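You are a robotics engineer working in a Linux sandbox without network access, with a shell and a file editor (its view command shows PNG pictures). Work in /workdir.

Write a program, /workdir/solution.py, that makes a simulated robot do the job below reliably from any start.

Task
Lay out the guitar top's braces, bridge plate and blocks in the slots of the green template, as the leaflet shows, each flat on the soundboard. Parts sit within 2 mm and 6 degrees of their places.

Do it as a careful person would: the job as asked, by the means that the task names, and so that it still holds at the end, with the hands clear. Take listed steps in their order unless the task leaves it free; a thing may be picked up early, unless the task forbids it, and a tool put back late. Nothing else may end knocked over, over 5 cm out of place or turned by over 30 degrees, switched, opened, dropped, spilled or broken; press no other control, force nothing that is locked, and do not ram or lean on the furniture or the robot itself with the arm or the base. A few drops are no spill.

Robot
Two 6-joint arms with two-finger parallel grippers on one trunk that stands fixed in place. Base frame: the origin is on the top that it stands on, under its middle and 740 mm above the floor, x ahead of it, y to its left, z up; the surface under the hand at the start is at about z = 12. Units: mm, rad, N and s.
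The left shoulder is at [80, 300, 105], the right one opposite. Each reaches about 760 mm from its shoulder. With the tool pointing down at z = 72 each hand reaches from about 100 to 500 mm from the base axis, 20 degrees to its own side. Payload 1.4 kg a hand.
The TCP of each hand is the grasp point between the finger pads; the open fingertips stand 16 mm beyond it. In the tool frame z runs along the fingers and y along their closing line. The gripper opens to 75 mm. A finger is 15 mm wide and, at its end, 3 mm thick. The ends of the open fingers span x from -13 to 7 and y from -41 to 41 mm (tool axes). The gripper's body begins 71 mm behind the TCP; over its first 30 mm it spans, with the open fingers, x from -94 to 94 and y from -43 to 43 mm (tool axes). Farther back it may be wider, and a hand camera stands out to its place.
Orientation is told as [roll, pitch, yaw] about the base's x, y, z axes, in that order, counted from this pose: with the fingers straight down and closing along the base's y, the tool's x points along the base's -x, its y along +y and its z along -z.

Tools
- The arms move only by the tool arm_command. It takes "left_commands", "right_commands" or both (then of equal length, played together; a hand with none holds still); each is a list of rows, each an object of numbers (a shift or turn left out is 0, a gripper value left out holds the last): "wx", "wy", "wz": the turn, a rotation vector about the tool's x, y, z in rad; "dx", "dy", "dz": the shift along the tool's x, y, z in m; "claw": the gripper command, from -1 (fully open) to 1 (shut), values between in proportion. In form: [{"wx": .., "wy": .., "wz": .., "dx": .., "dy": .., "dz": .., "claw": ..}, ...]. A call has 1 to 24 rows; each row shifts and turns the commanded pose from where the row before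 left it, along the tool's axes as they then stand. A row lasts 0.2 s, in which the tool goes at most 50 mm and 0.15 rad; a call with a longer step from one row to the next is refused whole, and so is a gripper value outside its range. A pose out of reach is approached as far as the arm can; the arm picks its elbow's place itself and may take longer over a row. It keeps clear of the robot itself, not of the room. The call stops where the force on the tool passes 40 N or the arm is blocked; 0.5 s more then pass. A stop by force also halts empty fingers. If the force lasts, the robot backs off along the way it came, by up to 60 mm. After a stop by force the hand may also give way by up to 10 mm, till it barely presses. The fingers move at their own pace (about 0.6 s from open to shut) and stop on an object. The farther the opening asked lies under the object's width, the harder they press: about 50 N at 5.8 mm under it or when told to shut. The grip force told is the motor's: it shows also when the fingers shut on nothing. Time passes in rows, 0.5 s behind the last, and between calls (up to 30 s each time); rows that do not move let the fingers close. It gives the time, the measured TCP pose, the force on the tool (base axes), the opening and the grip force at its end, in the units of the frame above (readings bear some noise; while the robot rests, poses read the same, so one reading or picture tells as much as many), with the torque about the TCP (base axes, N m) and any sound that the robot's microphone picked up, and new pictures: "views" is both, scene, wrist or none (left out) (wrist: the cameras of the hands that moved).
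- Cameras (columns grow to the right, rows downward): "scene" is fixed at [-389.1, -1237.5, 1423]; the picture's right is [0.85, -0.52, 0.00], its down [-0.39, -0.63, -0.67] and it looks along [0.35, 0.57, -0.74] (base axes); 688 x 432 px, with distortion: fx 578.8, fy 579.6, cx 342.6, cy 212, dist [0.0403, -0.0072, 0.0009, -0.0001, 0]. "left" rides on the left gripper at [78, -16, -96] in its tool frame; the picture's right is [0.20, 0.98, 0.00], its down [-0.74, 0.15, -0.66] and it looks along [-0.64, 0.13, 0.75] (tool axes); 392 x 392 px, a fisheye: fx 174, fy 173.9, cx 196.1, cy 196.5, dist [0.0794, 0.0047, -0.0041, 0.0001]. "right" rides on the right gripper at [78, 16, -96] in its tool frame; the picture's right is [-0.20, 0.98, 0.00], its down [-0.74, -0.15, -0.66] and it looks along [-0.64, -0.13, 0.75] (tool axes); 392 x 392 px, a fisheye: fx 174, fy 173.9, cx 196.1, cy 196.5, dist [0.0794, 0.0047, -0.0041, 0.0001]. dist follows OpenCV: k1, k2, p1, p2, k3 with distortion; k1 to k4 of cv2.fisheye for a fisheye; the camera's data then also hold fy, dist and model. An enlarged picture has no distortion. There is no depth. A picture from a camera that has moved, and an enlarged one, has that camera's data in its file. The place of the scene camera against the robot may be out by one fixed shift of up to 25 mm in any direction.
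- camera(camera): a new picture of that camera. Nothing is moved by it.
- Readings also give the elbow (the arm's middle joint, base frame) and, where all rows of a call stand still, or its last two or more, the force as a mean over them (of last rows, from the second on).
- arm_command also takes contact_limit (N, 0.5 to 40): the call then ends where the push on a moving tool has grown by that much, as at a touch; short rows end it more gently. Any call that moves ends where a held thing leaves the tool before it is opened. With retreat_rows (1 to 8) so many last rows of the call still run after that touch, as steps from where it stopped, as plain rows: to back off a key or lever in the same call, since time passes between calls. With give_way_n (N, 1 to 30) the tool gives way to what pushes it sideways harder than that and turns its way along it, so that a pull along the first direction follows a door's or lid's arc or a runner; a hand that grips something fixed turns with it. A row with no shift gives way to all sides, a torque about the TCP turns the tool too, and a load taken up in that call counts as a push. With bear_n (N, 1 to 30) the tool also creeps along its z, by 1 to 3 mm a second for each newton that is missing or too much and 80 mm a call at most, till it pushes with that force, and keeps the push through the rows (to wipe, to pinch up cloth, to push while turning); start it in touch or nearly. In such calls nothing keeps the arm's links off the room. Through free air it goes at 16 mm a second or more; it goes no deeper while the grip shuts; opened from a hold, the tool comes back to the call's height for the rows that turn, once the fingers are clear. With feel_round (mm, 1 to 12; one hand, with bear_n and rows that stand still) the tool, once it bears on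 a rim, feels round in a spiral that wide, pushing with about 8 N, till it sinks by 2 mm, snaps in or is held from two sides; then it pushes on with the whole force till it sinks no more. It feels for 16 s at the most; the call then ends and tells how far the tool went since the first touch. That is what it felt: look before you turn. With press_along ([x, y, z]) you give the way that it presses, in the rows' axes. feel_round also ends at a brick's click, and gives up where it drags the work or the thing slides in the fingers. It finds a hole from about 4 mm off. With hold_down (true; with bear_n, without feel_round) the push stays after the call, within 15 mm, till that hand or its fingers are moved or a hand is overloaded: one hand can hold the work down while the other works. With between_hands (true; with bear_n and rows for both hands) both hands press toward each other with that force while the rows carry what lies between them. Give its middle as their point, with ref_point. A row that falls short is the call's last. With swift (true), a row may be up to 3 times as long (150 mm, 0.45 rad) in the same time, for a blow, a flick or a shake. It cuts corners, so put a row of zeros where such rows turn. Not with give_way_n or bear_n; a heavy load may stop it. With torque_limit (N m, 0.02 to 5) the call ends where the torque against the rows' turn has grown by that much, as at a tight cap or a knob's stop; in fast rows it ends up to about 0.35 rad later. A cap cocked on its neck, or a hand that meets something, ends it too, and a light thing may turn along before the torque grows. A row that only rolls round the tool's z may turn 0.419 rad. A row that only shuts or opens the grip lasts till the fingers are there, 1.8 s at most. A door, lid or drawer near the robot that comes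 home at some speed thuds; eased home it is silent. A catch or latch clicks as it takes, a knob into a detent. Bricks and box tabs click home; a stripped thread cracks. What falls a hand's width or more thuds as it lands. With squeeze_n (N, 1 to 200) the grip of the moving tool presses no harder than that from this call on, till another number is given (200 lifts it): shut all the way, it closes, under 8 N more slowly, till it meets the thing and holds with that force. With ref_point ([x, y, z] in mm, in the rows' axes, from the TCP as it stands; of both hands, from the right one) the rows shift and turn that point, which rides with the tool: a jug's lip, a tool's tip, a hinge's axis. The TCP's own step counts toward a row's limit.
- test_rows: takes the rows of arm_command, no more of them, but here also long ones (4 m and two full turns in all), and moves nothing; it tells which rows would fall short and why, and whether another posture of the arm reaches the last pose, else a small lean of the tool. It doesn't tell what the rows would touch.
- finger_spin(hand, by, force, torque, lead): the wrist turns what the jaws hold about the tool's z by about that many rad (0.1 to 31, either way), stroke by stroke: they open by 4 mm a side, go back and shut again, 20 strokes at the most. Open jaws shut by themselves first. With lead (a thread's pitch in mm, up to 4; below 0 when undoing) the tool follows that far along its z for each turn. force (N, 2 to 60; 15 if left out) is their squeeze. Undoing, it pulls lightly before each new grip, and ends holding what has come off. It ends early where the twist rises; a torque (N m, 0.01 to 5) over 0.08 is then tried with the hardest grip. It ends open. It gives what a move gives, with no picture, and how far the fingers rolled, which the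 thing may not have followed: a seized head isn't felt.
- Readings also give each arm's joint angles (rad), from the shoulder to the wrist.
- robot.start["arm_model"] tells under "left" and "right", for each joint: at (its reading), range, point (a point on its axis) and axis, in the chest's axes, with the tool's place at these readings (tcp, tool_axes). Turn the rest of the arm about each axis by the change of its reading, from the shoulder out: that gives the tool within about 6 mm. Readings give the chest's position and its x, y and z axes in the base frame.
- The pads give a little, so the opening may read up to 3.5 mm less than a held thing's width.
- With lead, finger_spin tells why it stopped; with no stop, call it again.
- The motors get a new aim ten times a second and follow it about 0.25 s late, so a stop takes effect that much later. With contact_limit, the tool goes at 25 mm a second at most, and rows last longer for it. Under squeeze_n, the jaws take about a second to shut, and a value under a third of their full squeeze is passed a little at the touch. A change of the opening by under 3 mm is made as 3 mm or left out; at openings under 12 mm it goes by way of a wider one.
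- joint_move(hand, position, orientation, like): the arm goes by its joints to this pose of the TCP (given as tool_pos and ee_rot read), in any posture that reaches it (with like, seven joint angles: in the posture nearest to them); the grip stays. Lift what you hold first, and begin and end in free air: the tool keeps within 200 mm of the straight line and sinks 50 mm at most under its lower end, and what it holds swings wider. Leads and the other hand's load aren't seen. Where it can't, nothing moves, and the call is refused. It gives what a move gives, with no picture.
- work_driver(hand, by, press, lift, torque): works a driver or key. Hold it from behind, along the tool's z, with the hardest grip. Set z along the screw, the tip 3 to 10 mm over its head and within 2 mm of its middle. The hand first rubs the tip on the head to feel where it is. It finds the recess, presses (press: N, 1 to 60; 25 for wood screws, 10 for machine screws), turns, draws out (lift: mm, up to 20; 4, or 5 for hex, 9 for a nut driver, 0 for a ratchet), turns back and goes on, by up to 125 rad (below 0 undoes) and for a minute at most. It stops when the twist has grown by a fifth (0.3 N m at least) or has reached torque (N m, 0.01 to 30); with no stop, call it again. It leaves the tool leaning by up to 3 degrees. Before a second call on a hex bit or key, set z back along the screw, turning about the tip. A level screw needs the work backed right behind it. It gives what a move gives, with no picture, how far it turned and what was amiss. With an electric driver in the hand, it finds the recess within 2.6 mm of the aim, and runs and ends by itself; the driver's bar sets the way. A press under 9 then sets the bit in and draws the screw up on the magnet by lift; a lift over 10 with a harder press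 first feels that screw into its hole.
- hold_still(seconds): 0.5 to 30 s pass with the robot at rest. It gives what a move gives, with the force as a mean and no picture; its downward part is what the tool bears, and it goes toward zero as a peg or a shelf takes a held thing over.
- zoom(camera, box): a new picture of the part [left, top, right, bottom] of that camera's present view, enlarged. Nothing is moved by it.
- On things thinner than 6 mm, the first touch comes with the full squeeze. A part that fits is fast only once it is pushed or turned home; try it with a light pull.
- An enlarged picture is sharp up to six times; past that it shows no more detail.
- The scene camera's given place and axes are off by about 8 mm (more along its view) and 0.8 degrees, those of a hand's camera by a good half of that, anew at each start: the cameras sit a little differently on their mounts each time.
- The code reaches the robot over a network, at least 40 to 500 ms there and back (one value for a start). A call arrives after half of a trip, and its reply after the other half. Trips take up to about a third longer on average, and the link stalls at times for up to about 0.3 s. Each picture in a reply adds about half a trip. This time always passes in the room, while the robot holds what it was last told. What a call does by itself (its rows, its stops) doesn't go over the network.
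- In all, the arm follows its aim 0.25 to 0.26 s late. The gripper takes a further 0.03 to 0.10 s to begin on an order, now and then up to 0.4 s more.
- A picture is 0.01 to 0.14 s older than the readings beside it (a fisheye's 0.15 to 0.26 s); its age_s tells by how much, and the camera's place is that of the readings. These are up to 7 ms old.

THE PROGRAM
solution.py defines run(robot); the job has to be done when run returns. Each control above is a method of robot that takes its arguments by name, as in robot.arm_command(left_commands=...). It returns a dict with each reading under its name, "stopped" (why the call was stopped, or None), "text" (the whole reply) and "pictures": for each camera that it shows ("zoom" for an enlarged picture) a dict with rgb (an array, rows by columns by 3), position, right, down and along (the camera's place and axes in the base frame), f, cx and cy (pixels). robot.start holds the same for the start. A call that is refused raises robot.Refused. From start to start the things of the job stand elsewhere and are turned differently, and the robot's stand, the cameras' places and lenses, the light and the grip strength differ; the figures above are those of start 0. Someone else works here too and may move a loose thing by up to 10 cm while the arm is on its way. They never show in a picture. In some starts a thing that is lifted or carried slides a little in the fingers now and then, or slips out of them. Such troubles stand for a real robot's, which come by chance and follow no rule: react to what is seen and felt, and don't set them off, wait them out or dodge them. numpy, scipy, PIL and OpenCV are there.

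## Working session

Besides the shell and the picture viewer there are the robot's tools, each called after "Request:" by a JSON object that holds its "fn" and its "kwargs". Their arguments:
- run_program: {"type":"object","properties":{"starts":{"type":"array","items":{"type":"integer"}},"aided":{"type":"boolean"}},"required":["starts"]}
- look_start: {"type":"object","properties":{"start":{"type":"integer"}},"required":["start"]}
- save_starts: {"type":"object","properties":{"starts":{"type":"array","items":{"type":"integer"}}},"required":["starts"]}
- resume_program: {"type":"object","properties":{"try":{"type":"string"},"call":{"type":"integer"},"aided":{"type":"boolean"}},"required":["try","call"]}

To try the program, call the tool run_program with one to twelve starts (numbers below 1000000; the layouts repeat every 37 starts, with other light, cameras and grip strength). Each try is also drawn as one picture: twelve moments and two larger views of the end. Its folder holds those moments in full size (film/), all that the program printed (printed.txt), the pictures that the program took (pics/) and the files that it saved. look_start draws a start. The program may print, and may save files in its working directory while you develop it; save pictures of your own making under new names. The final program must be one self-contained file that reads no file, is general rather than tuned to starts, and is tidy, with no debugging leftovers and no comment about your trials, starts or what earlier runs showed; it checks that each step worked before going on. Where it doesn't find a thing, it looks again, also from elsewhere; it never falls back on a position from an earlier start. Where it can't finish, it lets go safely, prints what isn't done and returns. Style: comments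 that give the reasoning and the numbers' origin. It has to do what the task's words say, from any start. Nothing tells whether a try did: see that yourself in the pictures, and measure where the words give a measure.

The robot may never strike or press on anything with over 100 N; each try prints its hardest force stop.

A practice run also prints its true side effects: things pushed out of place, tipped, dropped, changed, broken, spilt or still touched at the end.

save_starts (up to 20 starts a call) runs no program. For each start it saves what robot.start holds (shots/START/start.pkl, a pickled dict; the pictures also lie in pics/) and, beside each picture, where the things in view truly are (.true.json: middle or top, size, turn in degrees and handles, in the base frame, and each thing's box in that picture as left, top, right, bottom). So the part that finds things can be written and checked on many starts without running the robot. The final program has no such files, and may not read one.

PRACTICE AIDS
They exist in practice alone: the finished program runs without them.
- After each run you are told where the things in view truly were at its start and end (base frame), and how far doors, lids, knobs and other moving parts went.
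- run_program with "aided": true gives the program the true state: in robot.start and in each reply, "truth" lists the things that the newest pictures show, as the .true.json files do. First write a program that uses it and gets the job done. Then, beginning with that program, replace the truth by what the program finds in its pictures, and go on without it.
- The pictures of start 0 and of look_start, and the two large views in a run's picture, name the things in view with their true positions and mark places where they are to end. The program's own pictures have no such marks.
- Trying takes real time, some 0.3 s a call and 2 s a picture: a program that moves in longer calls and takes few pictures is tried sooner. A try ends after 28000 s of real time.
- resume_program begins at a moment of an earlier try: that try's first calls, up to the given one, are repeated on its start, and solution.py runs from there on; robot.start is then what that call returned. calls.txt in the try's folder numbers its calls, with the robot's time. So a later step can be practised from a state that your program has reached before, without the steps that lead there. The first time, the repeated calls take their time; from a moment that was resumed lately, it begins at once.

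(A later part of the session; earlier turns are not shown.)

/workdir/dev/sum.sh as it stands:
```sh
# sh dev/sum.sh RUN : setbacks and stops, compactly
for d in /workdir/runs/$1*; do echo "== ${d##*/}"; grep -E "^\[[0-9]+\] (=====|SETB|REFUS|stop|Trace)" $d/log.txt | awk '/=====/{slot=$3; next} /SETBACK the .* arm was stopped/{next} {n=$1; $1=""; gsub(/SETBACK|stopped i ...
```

```bash
cd /workdir && cat src/50_space.py src/35_parts.py
```

```text
# ----------------------------------------------------------------------------------------------
# Free space, and ways through it
# ----------------------------------------------------------------------------------------------

# Balls (tool x, y, z, radius) that cover the gripper with its camera, and a finger from its pad out.
HAND_BALLS = np.array([(x, y, -72, 20) for x in (-78, -44, -10) for y in (-28, 0, 28)]
                      + [(-44, 0, -110, 45), (-44, 0, -166, 50), (45, 0, -100, 20), (84, 14, -104, 22), (84, -14, -104, 22)])
FINGER_BALLS = np.array([(x, radius, z, radius) for z, back, radius in
                         ((14.4, -3.5, 1.6), (8, -10, 2.2), (0, -18, 3), (-14, -33, 4.2), (-28, -55, 7.5), (-45, -80, 11))
                         for x in np.linspace(back, FINGERTIP_X[1] - radius, 3)])
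WRIST_MOTOR = np.array([55.0, 0.0, -66.0])  # its middle, in the frame of the forearm's end


def hand_balls(opening):
    """All balls of a hand; an array of openings gives a stack of them."""
    sides = np.repeat([0, 1, -1], [len(HAND_BALLS), len(FINGER_BALLS), len(FINGER_BALLS)])
    return (np.vstack([HAND_BALLS, FINGER_BALLS, FINGER_BALLS * [1, -1, 1, 1]])
            + np.multiply.outer(opening, np.outer(sides, (0, 0.5, 0, 0))))


def ground_mask(view, doubt=0.0):
    """The pixels that show the bench, the template, or something small with bench all round it.

    Those within `doubt` (rad) of anything else are left out.
    """
    rgb, clear = cv2.GaussianBlur(view.rgb, (0, 0), 0.8), view.clear_pixels(3)
    warm = warmth(np.maximum(rgb, rgb[..., [1, 1, 2]])) > view.bench_warmth - 0.14  # half way to wall, floor and paper
    mask = ((warm | (greenness(rgb) > 0.08) & (rgb[..., 1] > rgb[..., 2])) & clear).astype(np.uint8)
    outlines = cv2.findContours(cv2.erode(mask, None, iterations=2), cv2.RETR_EXTERNAL, cv2.CHAIN_APPROX_SIMPLE)[0]
    # Drawings on the leaflets have these colours too, but make small patches.
    large = [outline for outline in outlines if cv2.contourArea(outline) > 0.08 * mask.size]
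    mask = cv2.dilate(cv2.drawContours(np.zeros_like(mask), large, -1, 1, cv2.FILLED), None, iterations=2) > 0
    return mask & (distance_transform_edt(mask | ~clear) > doubt * view.focal[0])


class Space:
    """What the arms must keep clear of: the robot, the parts, and all that was not seen to be free.

    A line of sight that ends on the bench runs through free air, and nothing hangs over the bench.
    So each cell of a plan keeps the lowest height at which such a line has crossed it.
    """

    CELL, LAYER = 10.0, 20.0
    CORNER = np.array([-300.0, -1150.0, 0.0])
    FOLD_RADIUS, FOLD_HEIGHT = 265.0, 240.0  # the room round and over its foot that a folded arm takes
    LEAFLET_WIDTH, LEAFLET_SLOPE = 420.0, 2.75  # it leans back by 25 degrees; this slope allows for 20

    def __init__(self, arms):
        self.arms, self.parts = arms, []
        self.template_pose = None
        self.cells = self.CORNER + self.CELL * np.stack([*np.mgrid[:126, :231], np.zeros((126, 231))], -1)
        self.levels = np.arange(0, 641, self.LAYER)
        self.bare = np.zeros(self.cells.shape[:2], bool)  # cells seen to be empty bench
        self.flat = self.bare.copy()  # cells round a part that was found, where at most its stand is
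        self.random = np.random.default_rng(0)
        self.forget()

    def forget(self):
        self.free_from = np.full(self.bare.shape, np.inf)
        for arm in self.arms:
            self.free_from[norm(self.cells - arm.linkage.foot) < self.FOLD_RADIUS] = self.FOLD_HEIGHT
        # The robot's base has its own model, and behind it there is only the open room.
        self.free_from[(self.distance_to_base(self.cells) < 40) | (self.cells[..., 0] < 0)] = 0

    def carve(self, view, doubt=0.0):
        mask = ground_mask(view, doubt).astype(np.float32)
        for z in self.levels[self.levels < view.eye[2] - 30]:
            points = self.cells + z * UP
            steep = norm(points - view.eye) < 2.6 * (view.eye[2] - z)  # flat lines magnify any error
            self.free_from[(self.free_from > z) & steep & (sample(mask, view.project(points)) > 0.9)] = z

    def allow_for_leaflet(self, tops):
        """Look for the leaflet's footprint beside the work board. It leans away, which leaves room over its foot."""
        x, y, _ = np.moveaxis(place(inverse(self.template_pose), self.cells), -1, 0)
        strip = (abs(x) < 450) & (abs(abs(y) - BOARD[1][1] - 65) < 65)
        x, y, unseen = x[strip], y[strip], tops[strip] > 0

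        def footprint(side, middle, foot, margin=0):
            return (abs(x - middle) < self.LEAFLET_WIDTH / 2 + margin) & (side * y > foot - margin)

        side, middle, foot = max(itertools.product((-1, 1), range(-150, 200, 5), range(160, 240, 4)),
                                 key=lambda guess: (unseen[footprint(*guess)] - 0.3).sum())
        inside = footprint(side, middle, foot, 15)
        if unseen[inside].mean() > 0.3 > unseen[(side * y > foot) & ~inside].mean():  # a wall would go on at its sides
            tops[strip] = np.where(inside, (side * y - foot + 12) * self.LEAFLET_SLOPE, tops[strip])

    def refresh(self, template_pose=None):
        """Work out, from what has been seen, the distances from tall things and the heights of low ones."""
        self.template_pose = template_pose
        tops = np.where(self.free_from > 40, self.free_from, 0)
        heights = np.select([self.bare, self.flat], [0, STAND_HEIGHT], LOW_THINGS)
        if template_pose is not None:
            board = self.distance_to_board(self.cells)
            heights[board < 15], tops[board < 0] = TEMPLATE_HEIGHT, 0
            self.allow_for_leaflet(tops)
        self.heights = cv2.dilate(heights, None, iterations=2)  # the highest within the radius of a hand's ball
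        self.distances = distance_transform_edt(self.levels >= tops[..., None], (self.CELL, self.CELL, self.LAYER)) - self.CELL / 2

    def look_up(self, plan, points):
        index = (points - self.CORNER) / (self.CELL, self.CELL, self.LAYER)
        return map_coordinates(plan, np.moveaxis(index, -1, 0)[:plan.ndim], order=1, mode="nearest")

    def distance_to_board(self, points):
        """As seen from above."""
        return box_distance(points * [1, 1, 0] + 10 * UP, self.template_pose, *BOARD)

    def distance_to_base(self, points, bulky=False):
        """From the mast and the arms' feet with their plates. The robot stops a hand's bulk short of these."""
        distances = [box_distance(points, np.eye(4), (-300, -45, 0), (45, 45, 900)) - 5 * bulky]
        for foot in (arm.linkage.foot for arm in self.arms):
            distances += [segment_distance(points, foot, foot + 105 * UP) - 66,
                          box_distance(points, shift(*foot), (-37, -101, 0), (37, 101, 22)) - 22 * bulky]
        return np.minimum.reduce(distances)

    @staticmethod
    def distance_to_arm(points, arm):
        """From the other arm, which is always folded away first unless it holds out a part."""
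        links = arm.frames(arm.q if arm.part else arm.folded())[1:]
        joints = [pose[:3, 3] for pose in (links[:-1] if arm.part else [*links, links[-1] @ arm.mount])]
        distances = [segment_distance(points, a, b) - 85 for a, b in zip(joints, joints[1:])]
        if arm.part:
            distances += [norm(points - place(arm.tool, ball[:3])) - ball[3] for ball in hand_balls(arm.opening)]
        return np.minimum.reduce(distances)

    def distance_to_parts(self, points, but=None):
        distance = np.full(points.shape[:-1], 1e3)
        for part in self.parts:
            if part is not but:
                half = part.shape.size / 2
                distance = np.minimum(distance, box_distance(points, part.pose, half * [-1, -1, 0], half * [1, 1, 2]))
        return distance

    def clearance(self, arm, postures, opening, part=None, grip=None, floor=LOW_THINGS):
        """For each posture, the least gap between the arm, with its load, and anything but that part.

        Without a floor, the fingers and the load may touch the low things on the bench.
        """
        _, shoulder, elbow, forearm, _, tool = arm.frames(postures)
        motor = place_each(forearm, WRIST_MOTOR[None])
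        shoulder, elbow, forearm = (pose[:, None, :3, 3] for pose in (shoulder, elbow, forearm))
        balls = hand_balls(opening)
        if grip is not None:
            balls = np.vstack([balls, np.pad(place(grip, part.shape.outline), ((0, 0), (0, 1)))])
        links = elbow + (forearm - elbow) * np.linspace(0, 1, 5)[:, None]
        points = np.concatenate([links, motor, place_each(tool, balls[..., :3])], 1)
        radii = np.r_[45, 45, 45, 45, 50, 43, np.atleast_2d(balls[..., 3])[0]]
        on_hand, bulky = np.arange(len(radii)) > 5, radii > 15
        low = np.minimum(self.distance_to_parts(points, part), np.where(bulky, points[..., 2] - self.look_up(self.heights, points), np.inf))
        gaps = [self.look_up(self.distances, points), self.distance_to_base(points, bulky),
                *(self.distance_to_arm(points, other) for other in self.arms if other is not arm),
                np.where(on_hand, segment_distance(points, shoulder, elbow) - 59, np.inf), np.where(bulky, low, np.inf)]
        if floor is not None:
            # The board counts as lower than it is, so that the fingers can take things that lie on it.
            board = np.inf if self.template_pose is None else box_distance(points + 12 * UP, self.template_pose, *BOARD)
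            gaps += [low, np.minimum(points[..., 2] - floor, board)]
        return (np.minimum.reduce(gaps) - radii).min(1)

    def feasible(self, arm, tools, openings, part, floor=-5.0, gap=2.0):
        """Which stacks of tool poses (poses by ways) the arm can take without meeting anything but that part."""
        postures = arm.solve(np.array(tools))
        good = (arm.linkage.room(postures) > 0.04 + gap / 200).all(0)
        for bump in arm.bumps:
            good &= (norm((postures - bump) * arm.LEVERS) > 40).all(0)
        for posture in postures:
            if good.any():
                good[good] = self.clearance(arm, posture[good], openings[good], part, floor=floor) > gap
        return good

    def route(self, arm, goal, floor=LOW_THINGS):
        """Postures that lead to the goal: the shortest free way through a net of random ones."""
        def clearance(postures):
            return np.minimum.reduce([self.clearance(arm, postures, arm.opening, arm.part, arm.grip, floor),
                                      *(norm((postures - bump) * arm.LEVERS) - 25 for bump in arm.bumps)])

        ends = np.array([arm.q, goal])
        for count, scatter in ((0, 0), (200, 0.12), (500, 0.3), (1000, 0.6)):
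            mixes = self.random.uniform(size=(count, 1)) + self.random.normal(0, scatter, (count, 4))[:, [0, 1, 1, 1, 2, 3]]
            nodes = ends[0] + np.clip(mixes, 0, 1) * (ends[1] - ends[0])
            nodes += self.random.normal(0, scatter, (count, 6)) * [0.3, 1, 1, 0.6, 0.3, 0.6]
            nodes = np.vstack([ends, nodes[arm.linkage.room(nodes) > 0.06]])
            margins = np.minimum(clearance(nodes) - 1, 12)
            usable = np.r_[0, 1, 2 + np.flatnonzero(margins[2:] == 12)[:70]]
            nodes, margins = nodes[usable], margins[usable]
            swing = norm((nodes[:, None] - nodes) * arm.LEVERS)
            height = arm.linkage.tool(nodes)[:, 2, 3]
            cost = (swing + 20) * (1 + (height[:, None] + height) / (200 if arm.part else 2000))  # a load stays low
            free = set()
            for _ in range(250):
                previous, way = dijkstra(cost, indices=1, return_predecessors=True)[1], [0]
                if previous[0] < 0:
                    break
                while way[-1] != 1:
                    a, b = way[-1], previous[way[-1]]
                    steps = int(swing[a, b] / 12) + 2
                    if (a, b) not in free:
                        if (clearance(np.linspace(nodes[a], nodes[b], steps)) < np.linspace(margins[a], margins[b], steps)).any():
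                            cost[a, b] = cost[b, a] = np.inf
                            break
                        free.add((a, b))
                    way.append(b)
                else:
                    return nodes[way[1:]]
        raise Setback(f"no free way for the {arm.side} arm")

    def viewpoints(self, arm, points, distance, toward, spin, floor):
        """Postures from which the camera sees the points from about that way and distance, best first."""
        count = 3000
        ways = unit(toward + self.random.normal(size=(count, 3)) * self.random.uniform(0, 0.6, (count, 1)))
        spans = distance * np.exp(self.random.normal(0.1, 0.3, count))
        # The gripper and the lens leave a window of 0.35 by 0.8 rad to each side, 0.1 rad off the tool's z.
        eyes = (shift(*(points.mean(0) + ways * spans[:, None]).T) @ turn(2, np.arctan2(ways[:, 1], ways[:, 0]))
                @ turn(1, np.arccos(ways[:, 2])) @ turn(2, self.random.uniform(-np.pi, np.pi, count)) @ TOOL_DOWN)
        postures = arm.solve(eyes @ turn(1, 0.1) @ shift(*-arm.mount[:3, 3]))
        outside = (abs(unit(place_each(inverse(eyes), points))[..., :2]) - (0.3, 0.6)).max((1, 2)).clip(0)
        cost = 3 * norm(ways - toward) + 3 * abs(np.log(spans / distance)) + 0.25 * norm(postures - arm.q) + 30 * outside
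        if spin is not None:
            cost += abs(postures[:, 5] - spin)
        postures = postures[np.argsort(cost)]
        postures = postures[arm.linkage.room(postures) > 0.06]
        return postures[self.clearance(arm, postures, arm.opening, floor=floor) > 15]


# ----------------------------------------------------------------------------------------------
# Seeing the wooden parts
# ----------------------------------------------------------------------------------------------

def tint(rgb):
    """A hue that neither shade nor the bench's grain changes: pale wood lies some 0.07 over the
    bench's, red wood 0.15 or more under it, the template far over it."""
    return np.log(rgb + 5) @ np.array([-0.65, 1, -0.35], np.float32)


def warmth(rgb):
    """On the bench and on pale wood 0.2 to 0.45, as the camera's colour cast has it; on grey things 0.27 less."""
    return np.log(rgb + 5) @ np.array([1, 0, -1], np.float32)


def bleached(rgb, share=0.85):
    """The brightest pixels: in strong light pale wood loses its colour there."""
    return rgb[..., 1] > share * np.percentile(rgb[..., 1], 99.8)


def bench_hued(rgb):
    return abs(tint(rgb) + 0.035) < 0.055


def wood_masks(view):
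    """How much each pixel looks like pale wood, red wood and bare bench (0 to 1)."""
    rgb = cv2.GaussianBlur(view.rgb, (0, 0), 0.8 if view.lens else 1.3)
    hue, warm, clear = tint(rgb), warmth(rgb), view.clear_pixels(2)
    bench = clear & (warm > view.bench_warmth - 0.14) & bench_hued(rgb)
    usual_hue, usual_warmth = (np.median(hue[bench]), np.median(warm[bench])) if bench.mean() > 0.1 else (-0.04, view.bench_warmth)
    hue, grey = hue - usual_hue, (warm < usual_warmth - 0.17) & ~bleached(rgb)
    pale = np.clip((hue - 0.02) / 0.03, 0, 1) * ~grey * (greenness(rgb) < 0.05)
    red = np.clip((-hue - 0.05) / 0.05, 0, 1)
    return {"pale": (pale * clear).astype(np.float32), "red": (red * clear).astype(np.float32),
            "bench": ((1 - pale) * (1 - red) * (clear & ~grey & (hue < 0.05))).astype(np.float32)}


class Silhouette:
    """The outline of a part, less what the given solids hide."""

    def __init__(self, shape, solids=()):
        self.shape, self.solids = shape, solids

    def edges(self, view, pose):
        points, ways, outward = self.shape.contour(place(inverse(pose), view.eye))
        use = view.shows(place(pose, points), self.solids)
        return points[use], ways[use], outward[use]

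    def judge(self, profiles, inner, outer):
        change = slope_of(profiles)
        slope = np.hypot(change.mean(-1), 3 * (change[..., 1] - change[..., 0]))
        step = tint(inner) - tint(outer)
        if self.shape.wood == "red":
            return slope, (tint(inner) - warmth(inner) / 5 < -0.14) & (step < -0.05)
        # A shaded flank runs into its own shadow on the bench, and only the hue tells where.
        slope = np.hypot(slope, 15 * (145 - np.maximum(inner, outer)[..., 1]).clip(0) * slope_of(tint(profiles)))
        wooden = (abs(tint(inner) - 0.05) < 0.085) & ((warmth(inner) > 0.03) | bleached(inner)) & (slope > 0.6)
        apart = (step > 0.025) | (step < -0.08) | (warmth(inner) - warmth(outer) > 0.12)
        return slope, wooden * np.where(apart, 1, 0.15 * (outer[..., 1] < 0.8 * inner[..., 1]))

    def match(self, view, mask, poses, reach, every=1):
        """For each pose, the share of the outline that has wood `reach` mm inside and none outside."""
        use, outward = self.shape.rim(place_each(inverse(poses), view.eye[None])[:, 0])
        use, outward, points = use[:, ::every], outward[:, ::every], self.shape.edge_points[::every]
        inner, outer = (sample(mask, view.project(place_each(poses, points + way * outward))) for way in (-reach, reach))
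        return (use * inner * (1 - outer)).sum(1) / use.sum(1)

    def search(self, view, mask, poses, spread, random):
        """Improve the best of the poses by ever smaller random steps."""
        for scale, reach in ((1, 3), (0.5, 2.5), (0.25, 1.5), (0.12, 1), (0, 0.7)):
            pixels_per_mm = view.focal[0] / norm(poses[0, :3, 3] - view.eye)
            soft = cv2.GaussianBlur(mask, (0, 0), 0.6 * reach * pixels_per_mm)
            best = poses[np.argsort(-self.match(view, soft, poses, reach, 2))[:5]]
            poses = np.array([*best, *(pose @ from_twist(twist) for pose in best
                                       for twist in random.normal(size=(30, 6)) * spread * scale)])
        return poses[0]


class Patch:
    """A patch of wood colour in a view, laid out on the level of what lies on the floor there."""

    def __init__(self, view, wood, pixels, floor):
        self.wood, self.eye, self.floor = wood, view.eye, floor
        self.points = view.on_level(pixels[::len(pixels) // 400 + 1], floor + (7 if wood == "pale" else 20))
        self.middle = self.points.mean(0)
        self.distance = norm(self.middle - self.eye)
        self.area = len(pixels) * (self.distance / view.focal[0]) ** 2

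    def gap(self, other):
        """How far most of this patch lies from another of the same wood."""
        return np.median(norm(self.points[::4, None] - other.points[::4]).min(1)) if self.wood == other.wood else np.inf

    def ends(self, random):
        """The ends of its longest straight stretch: two parts that touch make one patch."""
        a, b = self.points[random.integers(len(self.points), size=(2, 80))]
        near = norm(np.cross(self.points[:, None] - a, unit(b - a))) < (11 if self.wood == "pale" else 40)
        points = self.points[near[:, (near.sum(0) * (norm(b - a) > 5)).argmax()]]
        way = np.linalg.svd(points - points.mean(0), full_matrices=False)[2][0]
        along = (points - points.mean(0)) @ way
        return points.mean(0) + np.outer([along.min(), along.max()], way)


def patches_in(view, wood, where, floors):
    """The patches in a mask that are of a size to be a part. `floors` has the floor's height for each pixel."""
    count, labels, stats, _ = cv2.connectedComponentsWithStats(where.astype(np.uint8))
    patches = [Patch(view, wood, np.argwhere(labels == label)[:, ::-1], floors[labels == label].mean())
               for label in range(1, count) if stats[label, cv2.CC_STAT_AREA] >= 8]
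    return [patch for patch in patches if (120 if wood == "pale" else 500) < patch.area < 25000]


def usual_rests(shape):
    """How a part mostly lies: as a rotation, a height over the floor, and a doubt of that height, of roll and of pitch."""
    if shape.thin:
        doubts = [(2, 0.005, 0.02), (2, 0.4, 0.02)] if shape is FLAT_BRACE else [(2, 0.005, 0.005)]  # it may lean on its stand
        return [(np.eye(4), lift, doubt) for lift in (0, STAND_HEIGHT) for doubt in doubts]
    return [(stance.pose @ shift(*shape.middle), 0, (2, 0.005, 0.005)) for stance in shape.stances
            if stance.up.sum() > 0 and stance is shape.stances_at(stance.pose)[0]]


def odd_rests(shape):
    """The same for a part that has fallen across or against other things."""
    if shape.tall:
        return [(rotation, 5, (4, 0.25, 0.25)) for rotation, _, _ in usual_rests(shape) * 3]
    return [(turn(0, roll), 5, (4, 0.25, 10 / shape.length)) for roll in np.radians([0, 0, 30, 60, 90, 90, 120, 150, 180])]


def oddness(pose):
    """A charge on a fit's error for a part that is not level, since most are."""
    return min(4 * (1 - abs(pose[2, 2])), 0.45) + 0.2 * (pose[2, 2] < -0.5)


def recognise(view, mask, patch, shapes, solids, random):
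    """Which of the shapes may make a patch in an enlarged view: pairs of a shape and its fit, best first."""
    a, b = patch.ends(random)
    shapes = [shape for shape in shapes if shape.wood == patch.wood
              and (shape.wood == "red" or abs(norm(b - a) - shape.length) < 12 + 0.1 * shape.length + patch.floor)]
    count, found = 300, []
    for rests in (usual_rests, odd_rests):
        for shape in shapes:
            outline = Silhouette(shape, solids)
            for rotation, lift, (sway, roll, pitch) in rests(shape):
                rotation = frame(rotation[:3, :3], (0, 0, 0))
                yaws = np.arctan2(*(b - a)[1::-1]) + np.pi * np.arange(count) + random.normal(0, 4 / shape.length, count)
                if shape.tall:
                    yaws = random.uniform(0, np.pi, count)
                heights = random.normal(patch.floor + lift + abs(rotation[2, :3]) @ shape.size / 2, sway, (count, 1))
                middles = view.eye + ((a + b) / 2 - view.eye) * (view.eye[2] - heights) / (view.eye[2] - a[2])
                poses = (flat_pose(*random.normal(middles, (3, 3, 0)).T, yaws) @ turn(1, random.normal(0, pitch, count))
                         @ turn(0, random.normal(0, roll, count)) @ rotation @ shift(*-shape.middle))
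                spread = (np.array([(2.5, 2.5, sway), (roll / 2, pitch / 2, 4 / shape.length)]) @ abs(rotation[:3, :3])).ravel()
                start = outline.search(view, mask, poses, spread, random)
                fit = fit_edges(outline, [view], start, (4, 2, 1.2, 0.8, 0.5), 2 * spread + 0.005)
                if fit.count > 20:
                    found.append((shape, fit))
        found.sort(key=lambda entry: entry[1].error + oddness(entry[1].pose))
        if found and found[0][1].share > 0.8:
            break
    log('recognise', patch.wood, patch.middle.round(), round(norm(b - a)), [(s.name, round(float(f.error), 2), round(float(f.share), 2), pp(f.pose)[2:5].tolist()) for s, f in found[:3]])  #DEV
    keep('recognise', view, patch.points, patch.wood, [(s, f.pose) for s, f in found[:1]], mask.astype(np.float16), patch.floor, solids)  #DEV
    return [(shape, fit) for shape, fit in found if fit.share > 0.55]


def notch_signs(view, pose):
    """How much a cross brace's look changes where a notch may be: (top, foot) by (at -x, at +x)."""
    side = np.sign(place(inverse(pose), view.eye)[1]) * LOWER_CROSS.width / 2
    steps = np.arange(-14, 14.1, 0.5)
    signs = np.zeros((2, 2))
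    top = [(y, LOWER_CROSS.height) for y in (-2, 0, 2)] if pose[2, 2] > 0.7 else [(side, z) for z in (10, 11.5, 13)]
    for row, lines in enumerate((top, [(side, z) for z in (3, 4.5, 6)])):
        for column, x in enumerate((NOTCH_X, -NOTCH_X)):
            rgb = sample(view.rgb, view.project(place(pose, [[(x + step, y, z) for step in steps] for y, z in lines]))).mean(0)
            looks = gaussian_filter1d(np.c_[np.log(rgb[:, 1] + 5), 3 * tint(rgb)], 2, axis=0)
            change = norm(looks - np.median(looks[abs(steps) > 8], 0))
            signs[row, column] = np.percentile(change[abs(steps) < 6], 75) - change[abs(steps) > 8].mean()
    return signs
```

```bash
cd /workdir && sed -n '/^class Linkage/,$p' src/10_geometry.py && cat src/20_kit.py
```

```text
class Linkage:
    """Closed-form kinematics of one arm, with its lengths and ranges from the robot's arm_model.

    The six angles are: azimuth, three bends in the arm's upright plane, the hand's sideways
    lean and its spin. The last two axes meet in one point, the wrist, which lies in that plane.
    """

    def __init__(self, model, chest):
        real = [i for i, (low, high) in enumerate(model["range"]) if high > low]
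        points = place(chest, model["point"])[real]
        axes = np.array(model["axis"])[real] @ chest[:3, :3].T
        tool = chest @ frame(np.transpose(model["tool_axes"]), model["tcp"])
        wrist = points[5] + axes[5] * dot(points[4] - points[5], axes[5])
        self.foot = np.array([*points[0, :2], 0.0])
        self.shoulder = shift(norm(points[1, :2] - points[0, :2]), 0, points[1, 2])
        self.lengths = norm(np.diff([*points[1:4], wrist], axis=0))
        self.wrist_in_tool = place(inverse(tool), wrist)
        angles = self.solve(tool)
        sense = np.sign(dot(self.jacobian(angles)[3:].T, axes))
        spans = np.array(model["range"])[real] - np.array(model["at"])[real, None]
        self.low, self.high = np.sort(angles[:, None] + sense[:, None] * spans).T
        self.low[2] = 0.3  # a nearly straight elbow steers badly

    def frames(self, q):
        """The frames at the foot, shoulder, elbow, forearm's end, wrist and TCP."""
        q = np.asarray(q, float)
        foot = shift(*self.foot) @ turn(2, q[..., 0])
        shoulder = foot @ self.shoulder @ turn(1, q[..., 1])
        elbow = shoulder @ shift(z=self.lengths[0]) @ turn(1, q[..., 2])
        forearm = elbow @ shift(z=self.lengths[1]) @ turn(1, q[..., 3] - np.pi)
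        wrist = forearm @ shift(z=-self.lengths[2]) @ turn(0, q[..., 4])
        tool = wrist @ turn(2, q[..., 5]) @ TOOL_DOWN @ shift(*-self.wrist_in_tool)
        return foot, shoulder, elbow, forearm, wrist, tool

    def tool(self, q):
        return self.frames(q)[-1]

    def jacobian(self, q):
        """Shift of the TCP and turn of the tool (base axes) for each joint's turn."""
        frames = self.frames(q)
        columns = []
        for link, axis in ((0, 2), (1, 1), (2, 1), (3, 1), (4, 0), (4, 2)):
            direction = frames[link][:3, axis]
            columns.append([*np.cross(direction, frames[-1][:3, 3] - frames[link][:3, 3]), *direction])
        return np.transpose(columns)

    def solve(self, tool):
        """Joint angles for tool poses; for those out of reach the elbow comes out straight."""
        wrist = tool[..., :3, 3] + tool[..., :3, :3] @ self.wrist_in_tool - self.foot
        azimuth = np.arctan2(wrist[..., 1], wrist[..., 0])
        hand = turn(2, -azimuth) @ tool @ TOOL_DOWN
        pitch = np.arctan2(hand[..., 0, 2], hand[..., 2, 2])
        lean = -np.arcsin(np.clip(hand[..., 1, 2], -1, 1))
        spin = np.arctan2(hand[..., 1, 0], hand[..., 1, 1])
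        upper, fore, last = self.lengths
        out = norm(wrist[..., :2]) + last * np.sin(pitch) - self.shoulder[0, 3]
        up = wrist[..., 2] + last * np.cos(pitch) - self.shoulder[2, 3]
        cosine = (out ** 2 + up ** 2 - upper ** 2 - fore ** 2) / (2 * upper * fore)
        elbow = np.arccos(np.clip(cosine, -1, 1))
        shoulder = np.arctan2(out, up) - np.arctan2(fore * np.sin(elbow), upper + fore * np.cos(elbow))
        return np.stack([azimuth, shoulder, elbow, np.pi + pitch - shoulder - elbow, lean, spin], -1)

    def sag(self, q):
        """How far the joints give, unread, under the hand's weight: in proportion to its lever."""
        upper, fore, last = np.moveaxis(np.sin(np.cumsum(q[..., 1:4], -1)) * (self.lengths + (0, 0, 56)), -1, 0)
        levers = [0 * last, upper + fore + last, fore + last, last, -56 * np.sin(q[..., 4]), 0 * last]
        return np.stack(levers, -1) * [0, 3e-5, 3e-5, 8e-5, 24e-5, 0]  # rad per mm, measured with the cameras

    def room(self, q):
        """The angle left to the nearest limit."""
        return np.minimum(q - self.low, self.high - q).min(-1)


# ----------------------------------------------------------------------------------------------
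# The kit, measured in enlarged pictures of the parts and the template.
# A part's frame lies in the middle of its underside: x along it, y across it (the way it is
# gripped), z up. The template's frame lies on its upper face where the two long slots cross,
# with x toward the end block.
# ----------------------------------------------------------------------------------------------

TEMPLATE_HEIGHT = 19.0  # upper face over the bench
SLOT_DEPTH = 4.0
BOARD_HEIGHT = 12.0  # of the work board under the soundboard
BOARD = (np.array([-190.0, -159.0, -TEMPLATE_HEIGHT]), np.array([230.0, 159.0, 0.0]))  # with all on it
SOUND_HOLE = (-64.0, 35.0)  # x of its middle, radius
HALF_OUTLINE = np.array([
    (-183.1, 0.0), (-182.5, 24.0), (-181.0, 43.0), (-178.7, 58.5), (-176.1, 69.8), (-171.6, 80.4),
    (-164.6, 90.8), (-155.6, 99.9), (-145.4, 107.4), (-135.2, 112.4), (-123.1, 115.6), (-110.5, 116.1),
    (-98.0, 114.4), (-86.6, 112.0), (-75.5, 108.8), (-65.8, 105.1), (-56.2, 100.5), (-47.0, 97.9),
    (-37.5, 97.1), (-29.5, 98.2), (-20.5, 101.3), (-12.2, 104.9), (-3.4, 109.3), (5.5, 114.4),
    (14.0, 119.9), (23.6, 125.4), (35.4, 131.4), (45.4, 136.0), (57.3, 140.8), (68.5, 144.4),
    (81.1, 147.5), (93.0, 149.6), (105.7, 150.9), (119.4, 150.9), (131.4, 149.7), (143.3, 147.3),
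    (156.3, 143.4), (167.8, 137.8), (178.5, 130.0), (188.2, 120.4), (197.0, 108.8), (203.9, 97.4),
    (210.0, 84.4), (214.8, 70.5), (218.2, 55.6), (220.5, 41.0), (222.1, 25.2), (222.9, 10.0), (223.0, 0.0)])
OUTLINE = np.vstack([HALF_OUTLINE, HALF_OUTLINE[-2:0:-1] * [1, -1]])
NOTCH_X = -40.0  # both cross braces are notched 100 mm from their end at the sound hole
STAND_HEIGHT = 8.0  # of the stands on which the thin parts are served
LOW_THINGS = 32.0  # the height of everything on the bench but the blocks and the leaflets
TOE_HEIGHT = 5.4  # of a tapered part at its ends
EDGE_ROUNDING = 0.7


class Stance:
    """A way for a part to lie on a level floor, and the side across which it is then gripped.

    Its frame lies on the floor under the part's middle, with y along the closing line.
    """

    def __init__(self, shape, rotation):
        self.shape = shape
        self.length, self.width, self.height = (abs(rotation[:3, :3]) @ shape.size).round(3)
        self.pose = shift(z=self.height / 2) @ rotation @ shift(*-shape.middle)  # of the part
        self.across, self.up = rotation[1:3, :3].round()  # in the part's axes
        self.upright = self.up[2] == 1

    def spread(self, *values):
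        """Shifts along and turns about this frame's axes, told in those of the part."""
        return (np.reshape(values, (2, 3)) @ abs(self.pose[:3, :3])).ravel()


class Shape:
    """A wooden part, taken as convex. A tapered one's top slopes down toward both ends."""

    def __init__(self, name, size, wood, tapered=False, notch=None, footprint=None, play=(0.6, 0.4)):
        self.name, self.wood, self.notch = name, wood, notch
        self.size = np.array(size, float)
        self.length, self.width, self.height = self.size
        self.taper = min(0.3 * self.length, 55.0) if tapered else 0.0  # the length of a slope
        self.play = np.array(play)  # room in its slot at each end and each side
        self.thin = self.height < 8  # little of it stands out of the slot
        self.tall = self.height > LOW_THINGS
        self.reversible = notch is None and footprint is None
        # Its square corners, by end and side: one of these leads the way into its slot.
        self.leads = list(itertools.product((1, -1), (-1, 1) if footprint is None else (-1,)))
        if footprint is None:
            footprint = np.array([(1, 1), (-1, 1), (-1, -1), (1, -1)]) * self.size[:2] / 2
        self.footprint = np.array(footprint, float)
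        levels = [(0, 0), (0, TOE_HEIGHT), (self.taper, self.height)] if tapered else [(0, 0), (0, self.height)]
        self.corners = np.array([(x - np.sign(x) * inset, y, z) for inset, z in levels for x, y in self.footprint])
        self.middle = np.array([0, 0, self.height / 2])
        spine = np.linspace(-self.length / 2, self.length / 2, int(self.length / 20) + 2)[1:-1]
        self.outline = np.vstack([self.corners, np.outer(spine, (1, 0, 0))])  # for clearance checks
        faces = [*turn(0, np.radians([0, 90, 180, 270])), *turn(1, np.radians([] if tapered else [90, 270]))]
        stances = (Stance(self, turn(2, yaw) @ face) for face in faces for yaw in (0, np.pi / 2))
        self.stances = [stance for stance in stances if max(stance.width, stance.height) < 68]  # the gripper opens to 75
        hull = ConvexHull(self.corners)
        self.planes = np.unique(hull.equations.round(6), axis=0)
        # Points along all edges, each with the edge's direction and the normals of its two faces.
        on_plane = np.abs(self.corners @ self.planes[:, :3].T + self.planes[:, 3]) < 1e-2
        samples = []
        for i, j in itertools.combinations(range(len(self.corners)), 2):
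            faces = self.planes[on_plane[i] & on_plane[j], :3]
            if len(faces) == 2:
                span = self.corners[j] - self.corners[i]
                count = int(np.clip(np.sqrt(4 * norm(span)), 2, norm(span) / 1.2))
                for along in np.linspace(1.2, norm(span) - 1.2, count):
                    samples.append([self.corners[i] + unit(span) * along, unit(span), *faces])
        self.edge_points, self.edge_ways, self.faces_a, self.faces_b = np.transpose(samples, (1, 0, 2))

    def stances_at(self, pose):
        """The stances on the face that is most nearly down in a pose."""
        nearest = max(self.stances, key=lambda stance: stance.up @ pose[2, :3])
        return [stance for stance in self.stances if stance.up @ nearest.up == 1]

    def right_way_up(self, pose):
        """Parts without a taper are the same upside down."""
        return pose @ shift(z=self.height) @ turn(1, np.pi) if pose[2, 2] < 0 and not self.taper else pose

    def rim(self, eyes):
        """For eyes in the part's frame: which edge points are on its outline, and the way out of that."""
        sight = eyes[..., None, :] - self.edge_points
        outward = unit(np.cross(self.edge_ways, sight))
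        outward *= np.sign(dot(outward, self.faces_a + self.faces_b))[..., None]
        return dot(sight, self.faces_a) * dot(sight, self.faces_b) < 0, outward

    def contour(self, eye):
        """Points of its outline as an eye sees it, each with the way along and the way out."""
        use, outward = self.rim(eye)
        # The outline runs along the rounding of an edge, a little inside the sharp corner.
        axis = (self.faces_a + self.faces_b) / (1 + dot(self.faces_a, self.faces_b))[:, None]
        return (self.edge_points + EDGE_ROUNDING * (outward - axis))[use], self.edge_ways[use], outward[use]

    def distance(self, points):
        """About how far points (in the part's frame) lie outside it; never too much."""
        return (points @ self.planes[:, :3].T + self.planes[:, 3]).max(-1)


FLAT_BRACE = Shape("flat brace", (140, 15, 6.5), "pale")
BRIDGE_PLATE = Shape("bridge plate", (112, 34, 4), "red", play=(0.5, 0.5),
                     footprint=[(56, -17), (56, -11), (28, 17), (-28, 17), (-56, -11), (-56, -17)])
LOWER_CROSS = Shape("lower cross brace", (280, 8, 16), "pale", tapered=True, notch="up")
UPPER_CROSS = Shape("upper cross brace", (280, 8, 16), "pale", tapered=True, notch="down")
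LONG_FINGER = Shape("long finger brace", (58, 7, 12), "pale", tapered=True)
SHORT_FINGER = Shape("short finger brace", (40, 7, 12), "pale", tapered=True)
LONG_TONE = Shape("long tone bar", (170, 7, 14), "pale", tapered=True)
SHORT_TONE = Shape("short tone bar", (130, 7, 14), "pale", tapered=True)
TRANSVERSE = Shape("transverse bar", (190, 12, 16), "pale", tapered=True)
NECK_BLOCK = Shape("neck block", (56, 26, 58), "red", play=(0.4, 0.6))
END_BLOCK = Shape("end block", (56, 15, 66), "red", play=(0.4, 0.6))
SPACER = Shape("maple spacer", (60, 5, 9), "pale")  # of another kit, but easily taken for a finger brace


class Slot:
    def __init__(self, shape, turned, x, y, yaw):
        """A slot at (x, y, yaw in degrees) in the template's axes turned by so many degrees."""
        self.shape = shape
        self.seat = turn(2, np.radians(turned)) @ flat_pose(x, y, -SLOT_DEPTH, np.radians(yaw))
        self.seats = [self.seat, self.seat @ turn(2, np.pi)] if shape.reversible else [self.seat]
        rim = shape.footprint * (1 + 2 * shape.play / shape.size[:2])
        self.rim = place(self.seat, np.c_[rim, np.zeros(len(rim))])[:, :2]


# In the order of the leaflet's steps 2 to 8.
SLOTS = [
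    Slot(FLAT_BRACE, 0, -137, 0, 90), Slot(BRIDGE_PLATE, 0, 59, 0, 90),
    Slot(LOWER_CROSS, 45, 40, 0, 0),
    Slot(UPPER_CROSS, -45, 40, 0, 0),
    Slot(LONG_FINGER, 45, 84, 38, 90), Slot(SHORT_FINGER, 45, 130, 29, 90),
    Slot(LONG_FINGER, -45, 84, -38, 90), Slot(SHORT_FINGER, -45, 130, -29, 90),
    Slot(LONG_TONE, 0, 125, -12, -70), Slot(SHORT_TONE, 0, 152, 30, -70),
    Slot(TRANSVERSE, 0, -114, 0, 90),
    Slot(NECK_BLOCK, 0, -163, 0, 90), Slot(END_BLOCK, 0, 208, 0, 90),
]
SHAPES = list(dict.fromkeys(slot.shape for slot in SLOTS))
```

```bash
cd /workdir && cat dev/ed.py dev/t33.py dev/sim.py; sed -n '/^def fit_edges/,/^class Template/p' src/30_vision.py | head -70; ls; sh dev/sum.sh 033
```

```text
import glob
def sub(f,a,b):
    f=glob.glob(f'/workdir/src/{f}*')[0] if f[0].isdigit() else f
    s=open(f).read(); assert s.count(a)>=1,(f,a); open(f,'w').write(s.replace(a,b,1))
def cut(f,a,b,new=''):
    """replace from a up to (not including) b"""
    f=glob.glob(f'/workdir/src/{f}*')[0] if f[0].isdigit() else f
    s=open(f).read(); i=s.index(a); j=s.index(b,i+1) if b else len(s); open(f,'w').write(s[:i]+new+s[j:])
from sim import *
TP=pickle.load(open('templates.pkl','rb'))
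for s in range(37):
    j=Job(FakeRobot(start(s))); j.space.free_from[:]=0; j.space.bare[:]=True; j.space.refresh(TP[s] if np.shape(TP[s])==(4,4) else None)
    j.parts+=true_parts(truth_of(s))
    for p in j.parts:
        r=[(p.middle-a.linkage.foot)[:2] for a in j.arms]; r=min(r,key=norm)
        if 190<norm(r)<560 and norm(p.middle)>170: continue
        h=j.holds(p); n=sum(len(g) for a,g in h)
        if n<40: print(s,p.shape.name,p.middle[:2].round(),round(norm(r)),round(np.degrees(wrap(2*(yaw_of(p.pose)-np.arctan2(r[1],r[0])))/2)),[(a.side[0],len(g),round(float(g.cost[0]),1)) for a,g in h])
        if n<40:
            for a,g in h: print('    best',pp(g[0].tool),g[0].square,g[0].stance.width)
            st=j.strokes(j.nearest_first(p.middle)[0],p); print('    strokes',len(st),len(st) and (pp(inverse(p.pose)@st[0][0]),round(np.degrees(np.arccos(-st[0][0][2,2]))),norm((st[0][0]-st[0][1])[:3,3]).round()))
from lib import *
def old_job(run,k=0):
    d=glob.glob(f'/workdir/runs/{run}')[0]
    cps=sorted(int(os.path.basename(c)[:-4]) for c in glob.glob(d+'/cp/*.pkl'))
    o=load_checkpoint(f'{d}/cp/{cps[k]}.pkl',FakeRobot(None))[0]
    if hasattr(o,'spilt'): return o
    j=Job(FakeRobot(rstart(run)))
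    for a,b in zip(j.arms,o.arms):
        for n in 'zero stand mount finger_mount q aim goal opening'.split(): setattr(a,n,getattr(b,n))
    j.calibration=o.calibration; j.calibration.arms=j.arms; j.space.free_from=o.space.free_from; j.space.bare=o.bare; j.seen_from=o.seen_from
    j.space.refresh(j.template_pose)
    for p in o.parts: j.adopt(j.arms[0],Part(p.shape,p.pose))
    return j
def send(s,aims,opening=None,**k):
    s.q=s.aim=s.goal=np.array(s.goal)
    if opening is not None: s.opening=opening
    if s.part is not None: s.part.pose=s.tool@s.grip
Arm.send=send
def lower(s,tool,depth): s.glide(shift(z=-min(7,depth/2))@tool); return True
Arm.lower=lower
Job.track=lambda *a,**k:None; Job.view_part=lambda *a:None; Job.is_free=lambda *a:True; Job.is_home=lambda *a:True
Job.feel_floor=lambda s,arm,part,g: part.pose@g.tool
Job.sight_seat=lambda s,arm,seat:s.template_pose@seat
_pick=Job.pick
def pick(s,arm,part,g):
    arm.open_to=lambda o: send(arm,None,o or g.stance.width-1); _pick(s,arm,part,g)
Job.pick=pick
import lib
EV=[]
def mylog(*a):
    if a[0]=='plan relay': EV.append(f'r{a[4][0]}{a[3]:.0f}'+('' if a[5] else '*')+('L' if a[8]>35 else ''))
    if a[0]=='plan direct': EV.append(f'd{a[3][0]}{a[2]:.1f}')
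    if a[0]=='plan handover': EV.append(f'h{a[2]}')
lib.log=mylog
def play(j,slot,n=5):
    for _ in range(n):
        p=j.loose(slot)
        if p is None: EV.append('none'); break
        try:
            if j.advance(p,slot): p.pose=j.nearest_seat(p,slot); p.slot=slot; break
        except Setback as e:
            EV.append(f'<{e}>'); j.free_hands()
            if 'no hand' in str(e) or 'no way' in str(e): break
    else: EV.append('FAIL')
    r=''.join(EV); EV.clear(); return r
if __name__=='__main__':
    for d in sorted(glob.glob(f'/workdir/runs/{sys.argv[1]}')):
        run=d.split('/')[-1]; j=old_job(run); t=time.time()
        print(run,' '.join(f'{i}:'+play(j,s) for i,s in enumerate(SLOTS)),round(time.time()-t),flush=True)
def fit_edges(target, views, pose, reaches, spread, expected=None):
    """Move a pose till the target's edges lie on those in the views.

    `reaches` are the search widths of the rounds; `spread` is how far (mm and rad, in its own
    axes) the pose may well lie from the expected one, or the covariance of that. Blur makes bright
    things look larger, so each view has a common offset of its edges as a further unknown.
    """
    expected = pose if expected is None else expected
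    covariance = spread if np.ndim(spread) == 2 else np.diag(np.square(spread))
    stiffness = block_diag(inverse(covariance), np.eye(len(views)) / 0.3 ** 2)
    swell = np.zeros(len(views))
    for reach in reaches:
        found = [find_edges(target, view, pose, reach) for view in views]
        scale = np.concatenate([entry[3] for entry in found])
        if len(scale) < 8:
            return Fit(pose)
        # An edge is good to 0.15 px and 0.1 mm. Neighbouring points err alike, so ten count as one.
        noise = np.hypot(0.15, 0.1 * scale)
        tolerance = np.maximum(3 * noise, reach * scale / 3)
        for _ in range(3):
            rows, errors = [], []
            for k, (view, (points, normals, pixels, _)) in enumerate(zip(views, found)):
                gradient = edge_gradient(view, pose, points, normals)
                rows.append(np.c_[gradient, np.cross(points, gradient), np.eye(len(views))[[k] * len(points)]])
                errors.append(dot(view.project(place(pose, points)) - pixels, normals) + swell[k])
            rows, errors = np.vstack(rows), np.nan_to_num(np.concatenate(errors), nan=1e4)
            weights = 1 / (1 + (errors / tolerance) ** 2) ** 2 / (10 * noise ** 2)
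            normal = rows.T @ (rows * weights[:, None]) + stiffness
            strain = np.r_[to_twist(inverse(expected) @ pose), swell]
            step = -np.linalg.solve(normal, rows.T @ (weights * errors) + stiffness @ strain)
            pose, swell = pose @ from_twist(step), swell + step[6:]
    return Fit(pose, np.vstack([entry[0] for entry in found]), abs(errors) < 3.5 * noise,
               inverse(inverse(normal)[:6, :6]), np.minimum(abs(errors) / noise, 5).mean())


class Fingers:
    """The outline of both fingers as their own hand's camera sees it, in the tool's frame."""

    OUTER = [(7, 3.05, 13.5), (7, 8.1, -14), (7, 16.75, -34)]
    END = [(6.5, 0.6, 16), (6.5, 2.4, 16)]
    PAD_BEHIND = [(4, 0, 16), (-5, 0, 16), (-15, 0.2, 6)]  # the outline where the pad faces the camera
    PAD_FRONT = [(7, -0.1, 14), (7, -0.1, 0)]

    def edges(self, view, pose):
        eye = place(inverse(pose), view.eye)
        samples = []
        for side in (-1, 1):
            pad = self.PAD_BEHIND if side * eye[1] < view.opening / 2 else self.PAD_FRONT
            for line, outward in ((self.OUTER, (0, 1, 0)), (self.END, (0.7, 0, 0.7)), (pad, (0, -1, 0))):
                line = np.array(line, float) + [0, view.opening / 2, 0]
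                for a, b in zip(line, line[1:]):
                    for along in np.linspace(0.1, 0.9, 12):
                        samples.append(np.array([a + (b - a) * along, unit(b - a), outward]) * [1, side, 1])
        samples = np.array(samples)
        samples = samples[view.framed(view.project(place(pose, samples[:, 0])))]
        return samples[:, 0], samples[:, 1], samples[:, 2]

    def judge(self, profiles, inner, outer):
        slope = norm(slope_of(profiles))
        grey = np.ptp(inner, axis=-1) < 0.25 * inner.max(-1) + 6
        return slope, grey & (inner.max(-1) < 130) & (outer.max(-1) > inner.max(-1) - 5) & (slope > 1.2)

    def fit(self, views):
        """The tool's pose in views taken from one place at different openings."""
        # The camera sits up to some 12 mm off its told place: try all shifts that show in a picture.
        tool = views[0].tool
        tip = np.array(self.END[0])
        sight = unit(tip - place(inverse(tool), views[0].eye))
        axes = np.array([sight, (0, 1, 0), unit(np.cross(sight, (0, 1, 0)))])
        span = np.arange(-13, 13.1, 0.8125)
build.py
dev
pics
runs
shots
solution.py
src
start0
view
== 033_start23
[469]4:  no way to move long finger; [591]6:  no way to move long finger x18
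== 033_start26

== 033_start27
[154]0:  fingers missed flat; [177]0:  something lies under fingers beside flat; [212]0:  fingers missed flat x4; [1025]12:  end block is not where it was; [1177]0:  no gets to slot of flat x12; [1355]1:  fingers missed bridge plate
== 033_start28
[424]4:  no way to move long finger
== 033_start29
[144]0:  fingers missed flat; [248]1: stop is far from its aim; [590]6:  fingers missed long finger
== 033_start30
[139]0:  something lies under fingers beside flat; [575]7:  short finger is not where it was
== 033_start31
[175]0:  flat is not where it was; [273]1:  bridge plate is not where it was x2; [434]1:  fingers missed bridge plate x3; [570]2:  lower cross is not where it was; [1166]12: stop row 2 (row 2: arm would meet other arm; short by 4.0 mm and 0.01; [1169]12: stop row 2 (row 2: arm would meet other arm; short by 4.0 mm and 0.0 ; [1172]12: stop row 1 (row 1: arm would meet other arm; short by 4.0 mm and 0.01; [1175]12: stop row 2 (row 2: arm would meet other arm; short by 4.0 mm and 0.0 ; [1190]12: stop row 6 (row 6: arm would meet other arm; short by 8.0 mm and 0.01; [1205]12: stop row 6 (row 6: arm would meet other arm; short by 11.0 mm and 0.0; [1208]12: stop row 2 (row 2: arm would meet other arm; short by 5.0 mm and 0.0  x2; [1214]12: stop row 2 (row 2: arm would meet other arm; short by 7.0 mm and 0.0  x2; [1220]12: stop row 1 (row 1: arm would meet other arm; short by 4.0 mm and 0.01; [1223]12: stop row 2 (row 2: arm would meet other arm; short by 9.0 mm and 0.0 ; [1236]12: stop row 6 (row 6: arm would meet other arm; short by 12.0 mm and 0.0; [1251]12: stop row 5 (row 5: arm would meet other arm; short by 4.0 mm and 0.0 ; [1254]12: stop row 2 (row 2: arm would meet other arm; short by 6.0 mm and 0.0 ; [1257]12: stop row 1 (row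 1: arm would meet other arm; short by 3.0 mm and 0.01; [1260]12: stop row 1 (row 1: arm would meet other arm; short by 3.0 mm and 0.0 ; [1263]12: stop row 2 (row 2: arm would meet other arm; short by 7.0 mm and 0.0 ; [1266]12: stop row 2 (row 2: arm would meet other arm; short by 8.0 mm and 0.0 ; [1269]12: stop row 1 (row 1: arm would meet other arm; short by 4.0 mm and 0.01; [1283]12: stop row 6 (row 6: arm would meet other arm; short by 11.0 mm and 0.0; [1427]12: stop row 1 (row 1: arm would meet other arm; short by 11.0 mm and 0.0; [1430]12: stop row 1 (row 1: arm would meet other arm; short by 4.0 mm and 0.0  x2; [1436]12: stop row 3 (row 3: arm would meet other arm; short by 13.0 mm and 0.0; [1439]12: stop row 2 (row 2: arm would meet other arm; short by 6.0 mm and 0.0 ; [1455]12: stop row 6 (row 6: arm would meet other arm; short by 7.0 mm and 0.01; [1470]12: stop row 6 (row 6: arm would meet other arm; short by 13.0 mm and 0.0; [1473]12: stop row 2 (row 2: arm would meet other arm; short by 5.0 mm and 0.0 ; [1476]12: stop row 2 (row 2: arm would meet other arm; short by 6.0 mm and 0.0  x2; [1482]12: stop row 1 (row 1: arm would meet other arm; short by 4.0 mm and 0.01; [1485]12: stop row 1 (row 1: arm would meet other arm; short by 3.0 mm and 0.01; [1488]12: stop row 1 (row 1: arm would meet other arm; short by 5.0 mm and 0.01; [1501]12: stop row 6 (row 6: arm would meet other arm; short by 9.0 mm and 0.01; [1504]12: stop row 1 (row 1: arm would meet other arm; short by 4.0 mm and 0.01; [1507]12: stop row 1 (row 1: arm would meet other arm; short by 4.0 mm and 0.0 ; [1522]12: stop row 6 (row 6: arm would meet other arm; short by 6.0 mm and 0.01; [1525]12: stop row 2 (row 2: arm would meet other arm; short by 4.0 mm and 0.0 ; [1540]12: stop row 6 (row 6: arm would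 meet other arm; short by 10.0 mm and 0.0; [1543]12: stop row 1 (row 1: arm would meet other arm; short by 3.0 mm and 0.0  x2; [1549]12: stop row 2 (row 2: arm would meet other arm; short by 6.0 mm and 0.0  x2; [2198]12: stop row 2 (row 2: arm would meet other arm; short by 3.0 mm and 0.01; [2201]12: stop row 2 (row 2: arm would meet other arm; short by 5.0 mm and 0.0 ; [2204]12: stop row 1 (row 1: arm would meet other arm; short by 4.0 mm and 0.0 ; [2207]12: stop row 2 (row 2: arm would meet other arm; short by 6.0 mm and 0.0 ; [2210]12: stop row 1 (row 1: arm would meet other arm; short by 4.0 mm and 0.01; [2213]12: stop row 1 (row 1: arm would meet other arm; short by 5.0 mm and 0.0  x2; [2228]12: stop row 6 (row 6: arm would meet other arm; short by 12.0 mm and 0.0; [2243]12: stop row 6 (row 6: arm would meet other arm; short by 13.0 mm and 0.0; [2262]12: stop row 6 (row 6: arm would meet other arm; short by 7.0 mm and 0.01; [2265]12: stop row 2 (row 2: arm would meet other arm; short by 6.0 mm and 0.0 ; [2268]12: stop row 2 (row 2: arm would meet other arm; short by 4.0 mm and 0.0 ; [2271]12: stop row 1 (row 1: arm would meet other arm; short by 4.0 mm and 0.01; [2274]12: stop row 1 (row 1: arm would meet other arm; short by 4.0 mm and 0.0 ; [2277]12: stop row 2 (row 2: arm would meet other arm; short by 7.0 mm and 0.0 ; [2280]12: stop row 1 (row 1: arm would meet other arm; short by 3.0 mm and 0.0 ; [2293]12: stop row 6 (row 6: arm would meet other arm; short by 10.0 mm and 0.0; [2296]12: stop row 2 (row 2: arm would meet other arm; short by 6.0 mm and 0.0 ; [2311]12: stop row 6 (row 6: arm would meet other arm; short by 11.0 mm and 0.0; [2314]12: stop row 2 (row 2: arm would meet other arm; short by 5.0 mm and 0.0 ; [2317]12: stop row 1 (row 1: arm would meet other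 arm; short by 4.0 mm and 0.0 ; [2320]12: stop row 2 (row 2: arm would meet other arm; short by 5.0 mm and 0.0 ; [2323]12: stop row 1 (row 1: arm would meet other arm; short by 3.0 mm and 0.0 ; [2326]12: stop row 2 (row 2: arm would meet other arm; short by 5.0 mm and 0.0 ; [2329]12: stop row 2 (row 2: arm would meet other arm; short by 6.0 mm and 0.0 
== 033_start34
[261]: stop is far from its aim; [262]: stop  (left): force on tool passed its limit at 46 N (the readings ar; [262]: REFUSED row 1 steps farther than a row can; nothing moved; [263]: stop is far from its aim; [264]: stop  (left): force on tool passed its limit at 40 N (the readings ar; [264]: REFUSED row 1 steps farther than a row can; nothing moved; [574]2:  lower cross does not go into its slot; [637]2: stop is far from its aim; [638]2: stop  (left): force on tool passed its limit at 40 N (the readings ar; [638]2: REFUSED row 1 steps farther than a row can; nothing moved; [639]2: stop is far from its aim; [652]2: stop  (left): force on tool passed its limit at 40 N (the readings ar x2; [654]2: REFUSED row 1 steps farther than a row can; nothing moved; [657]2: stop is far from its aim; [658]2: stop row 19 (row 19: joint 4 at its end (1 is at shoulder); short by ; [803]2: stop is far from its aim x4; [1302]8:  long tone bar is not where it was; [1370]9:  short tone bar is not where it was
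== 033_start35

== 033_start36
[809]12: stop part has left tool
```

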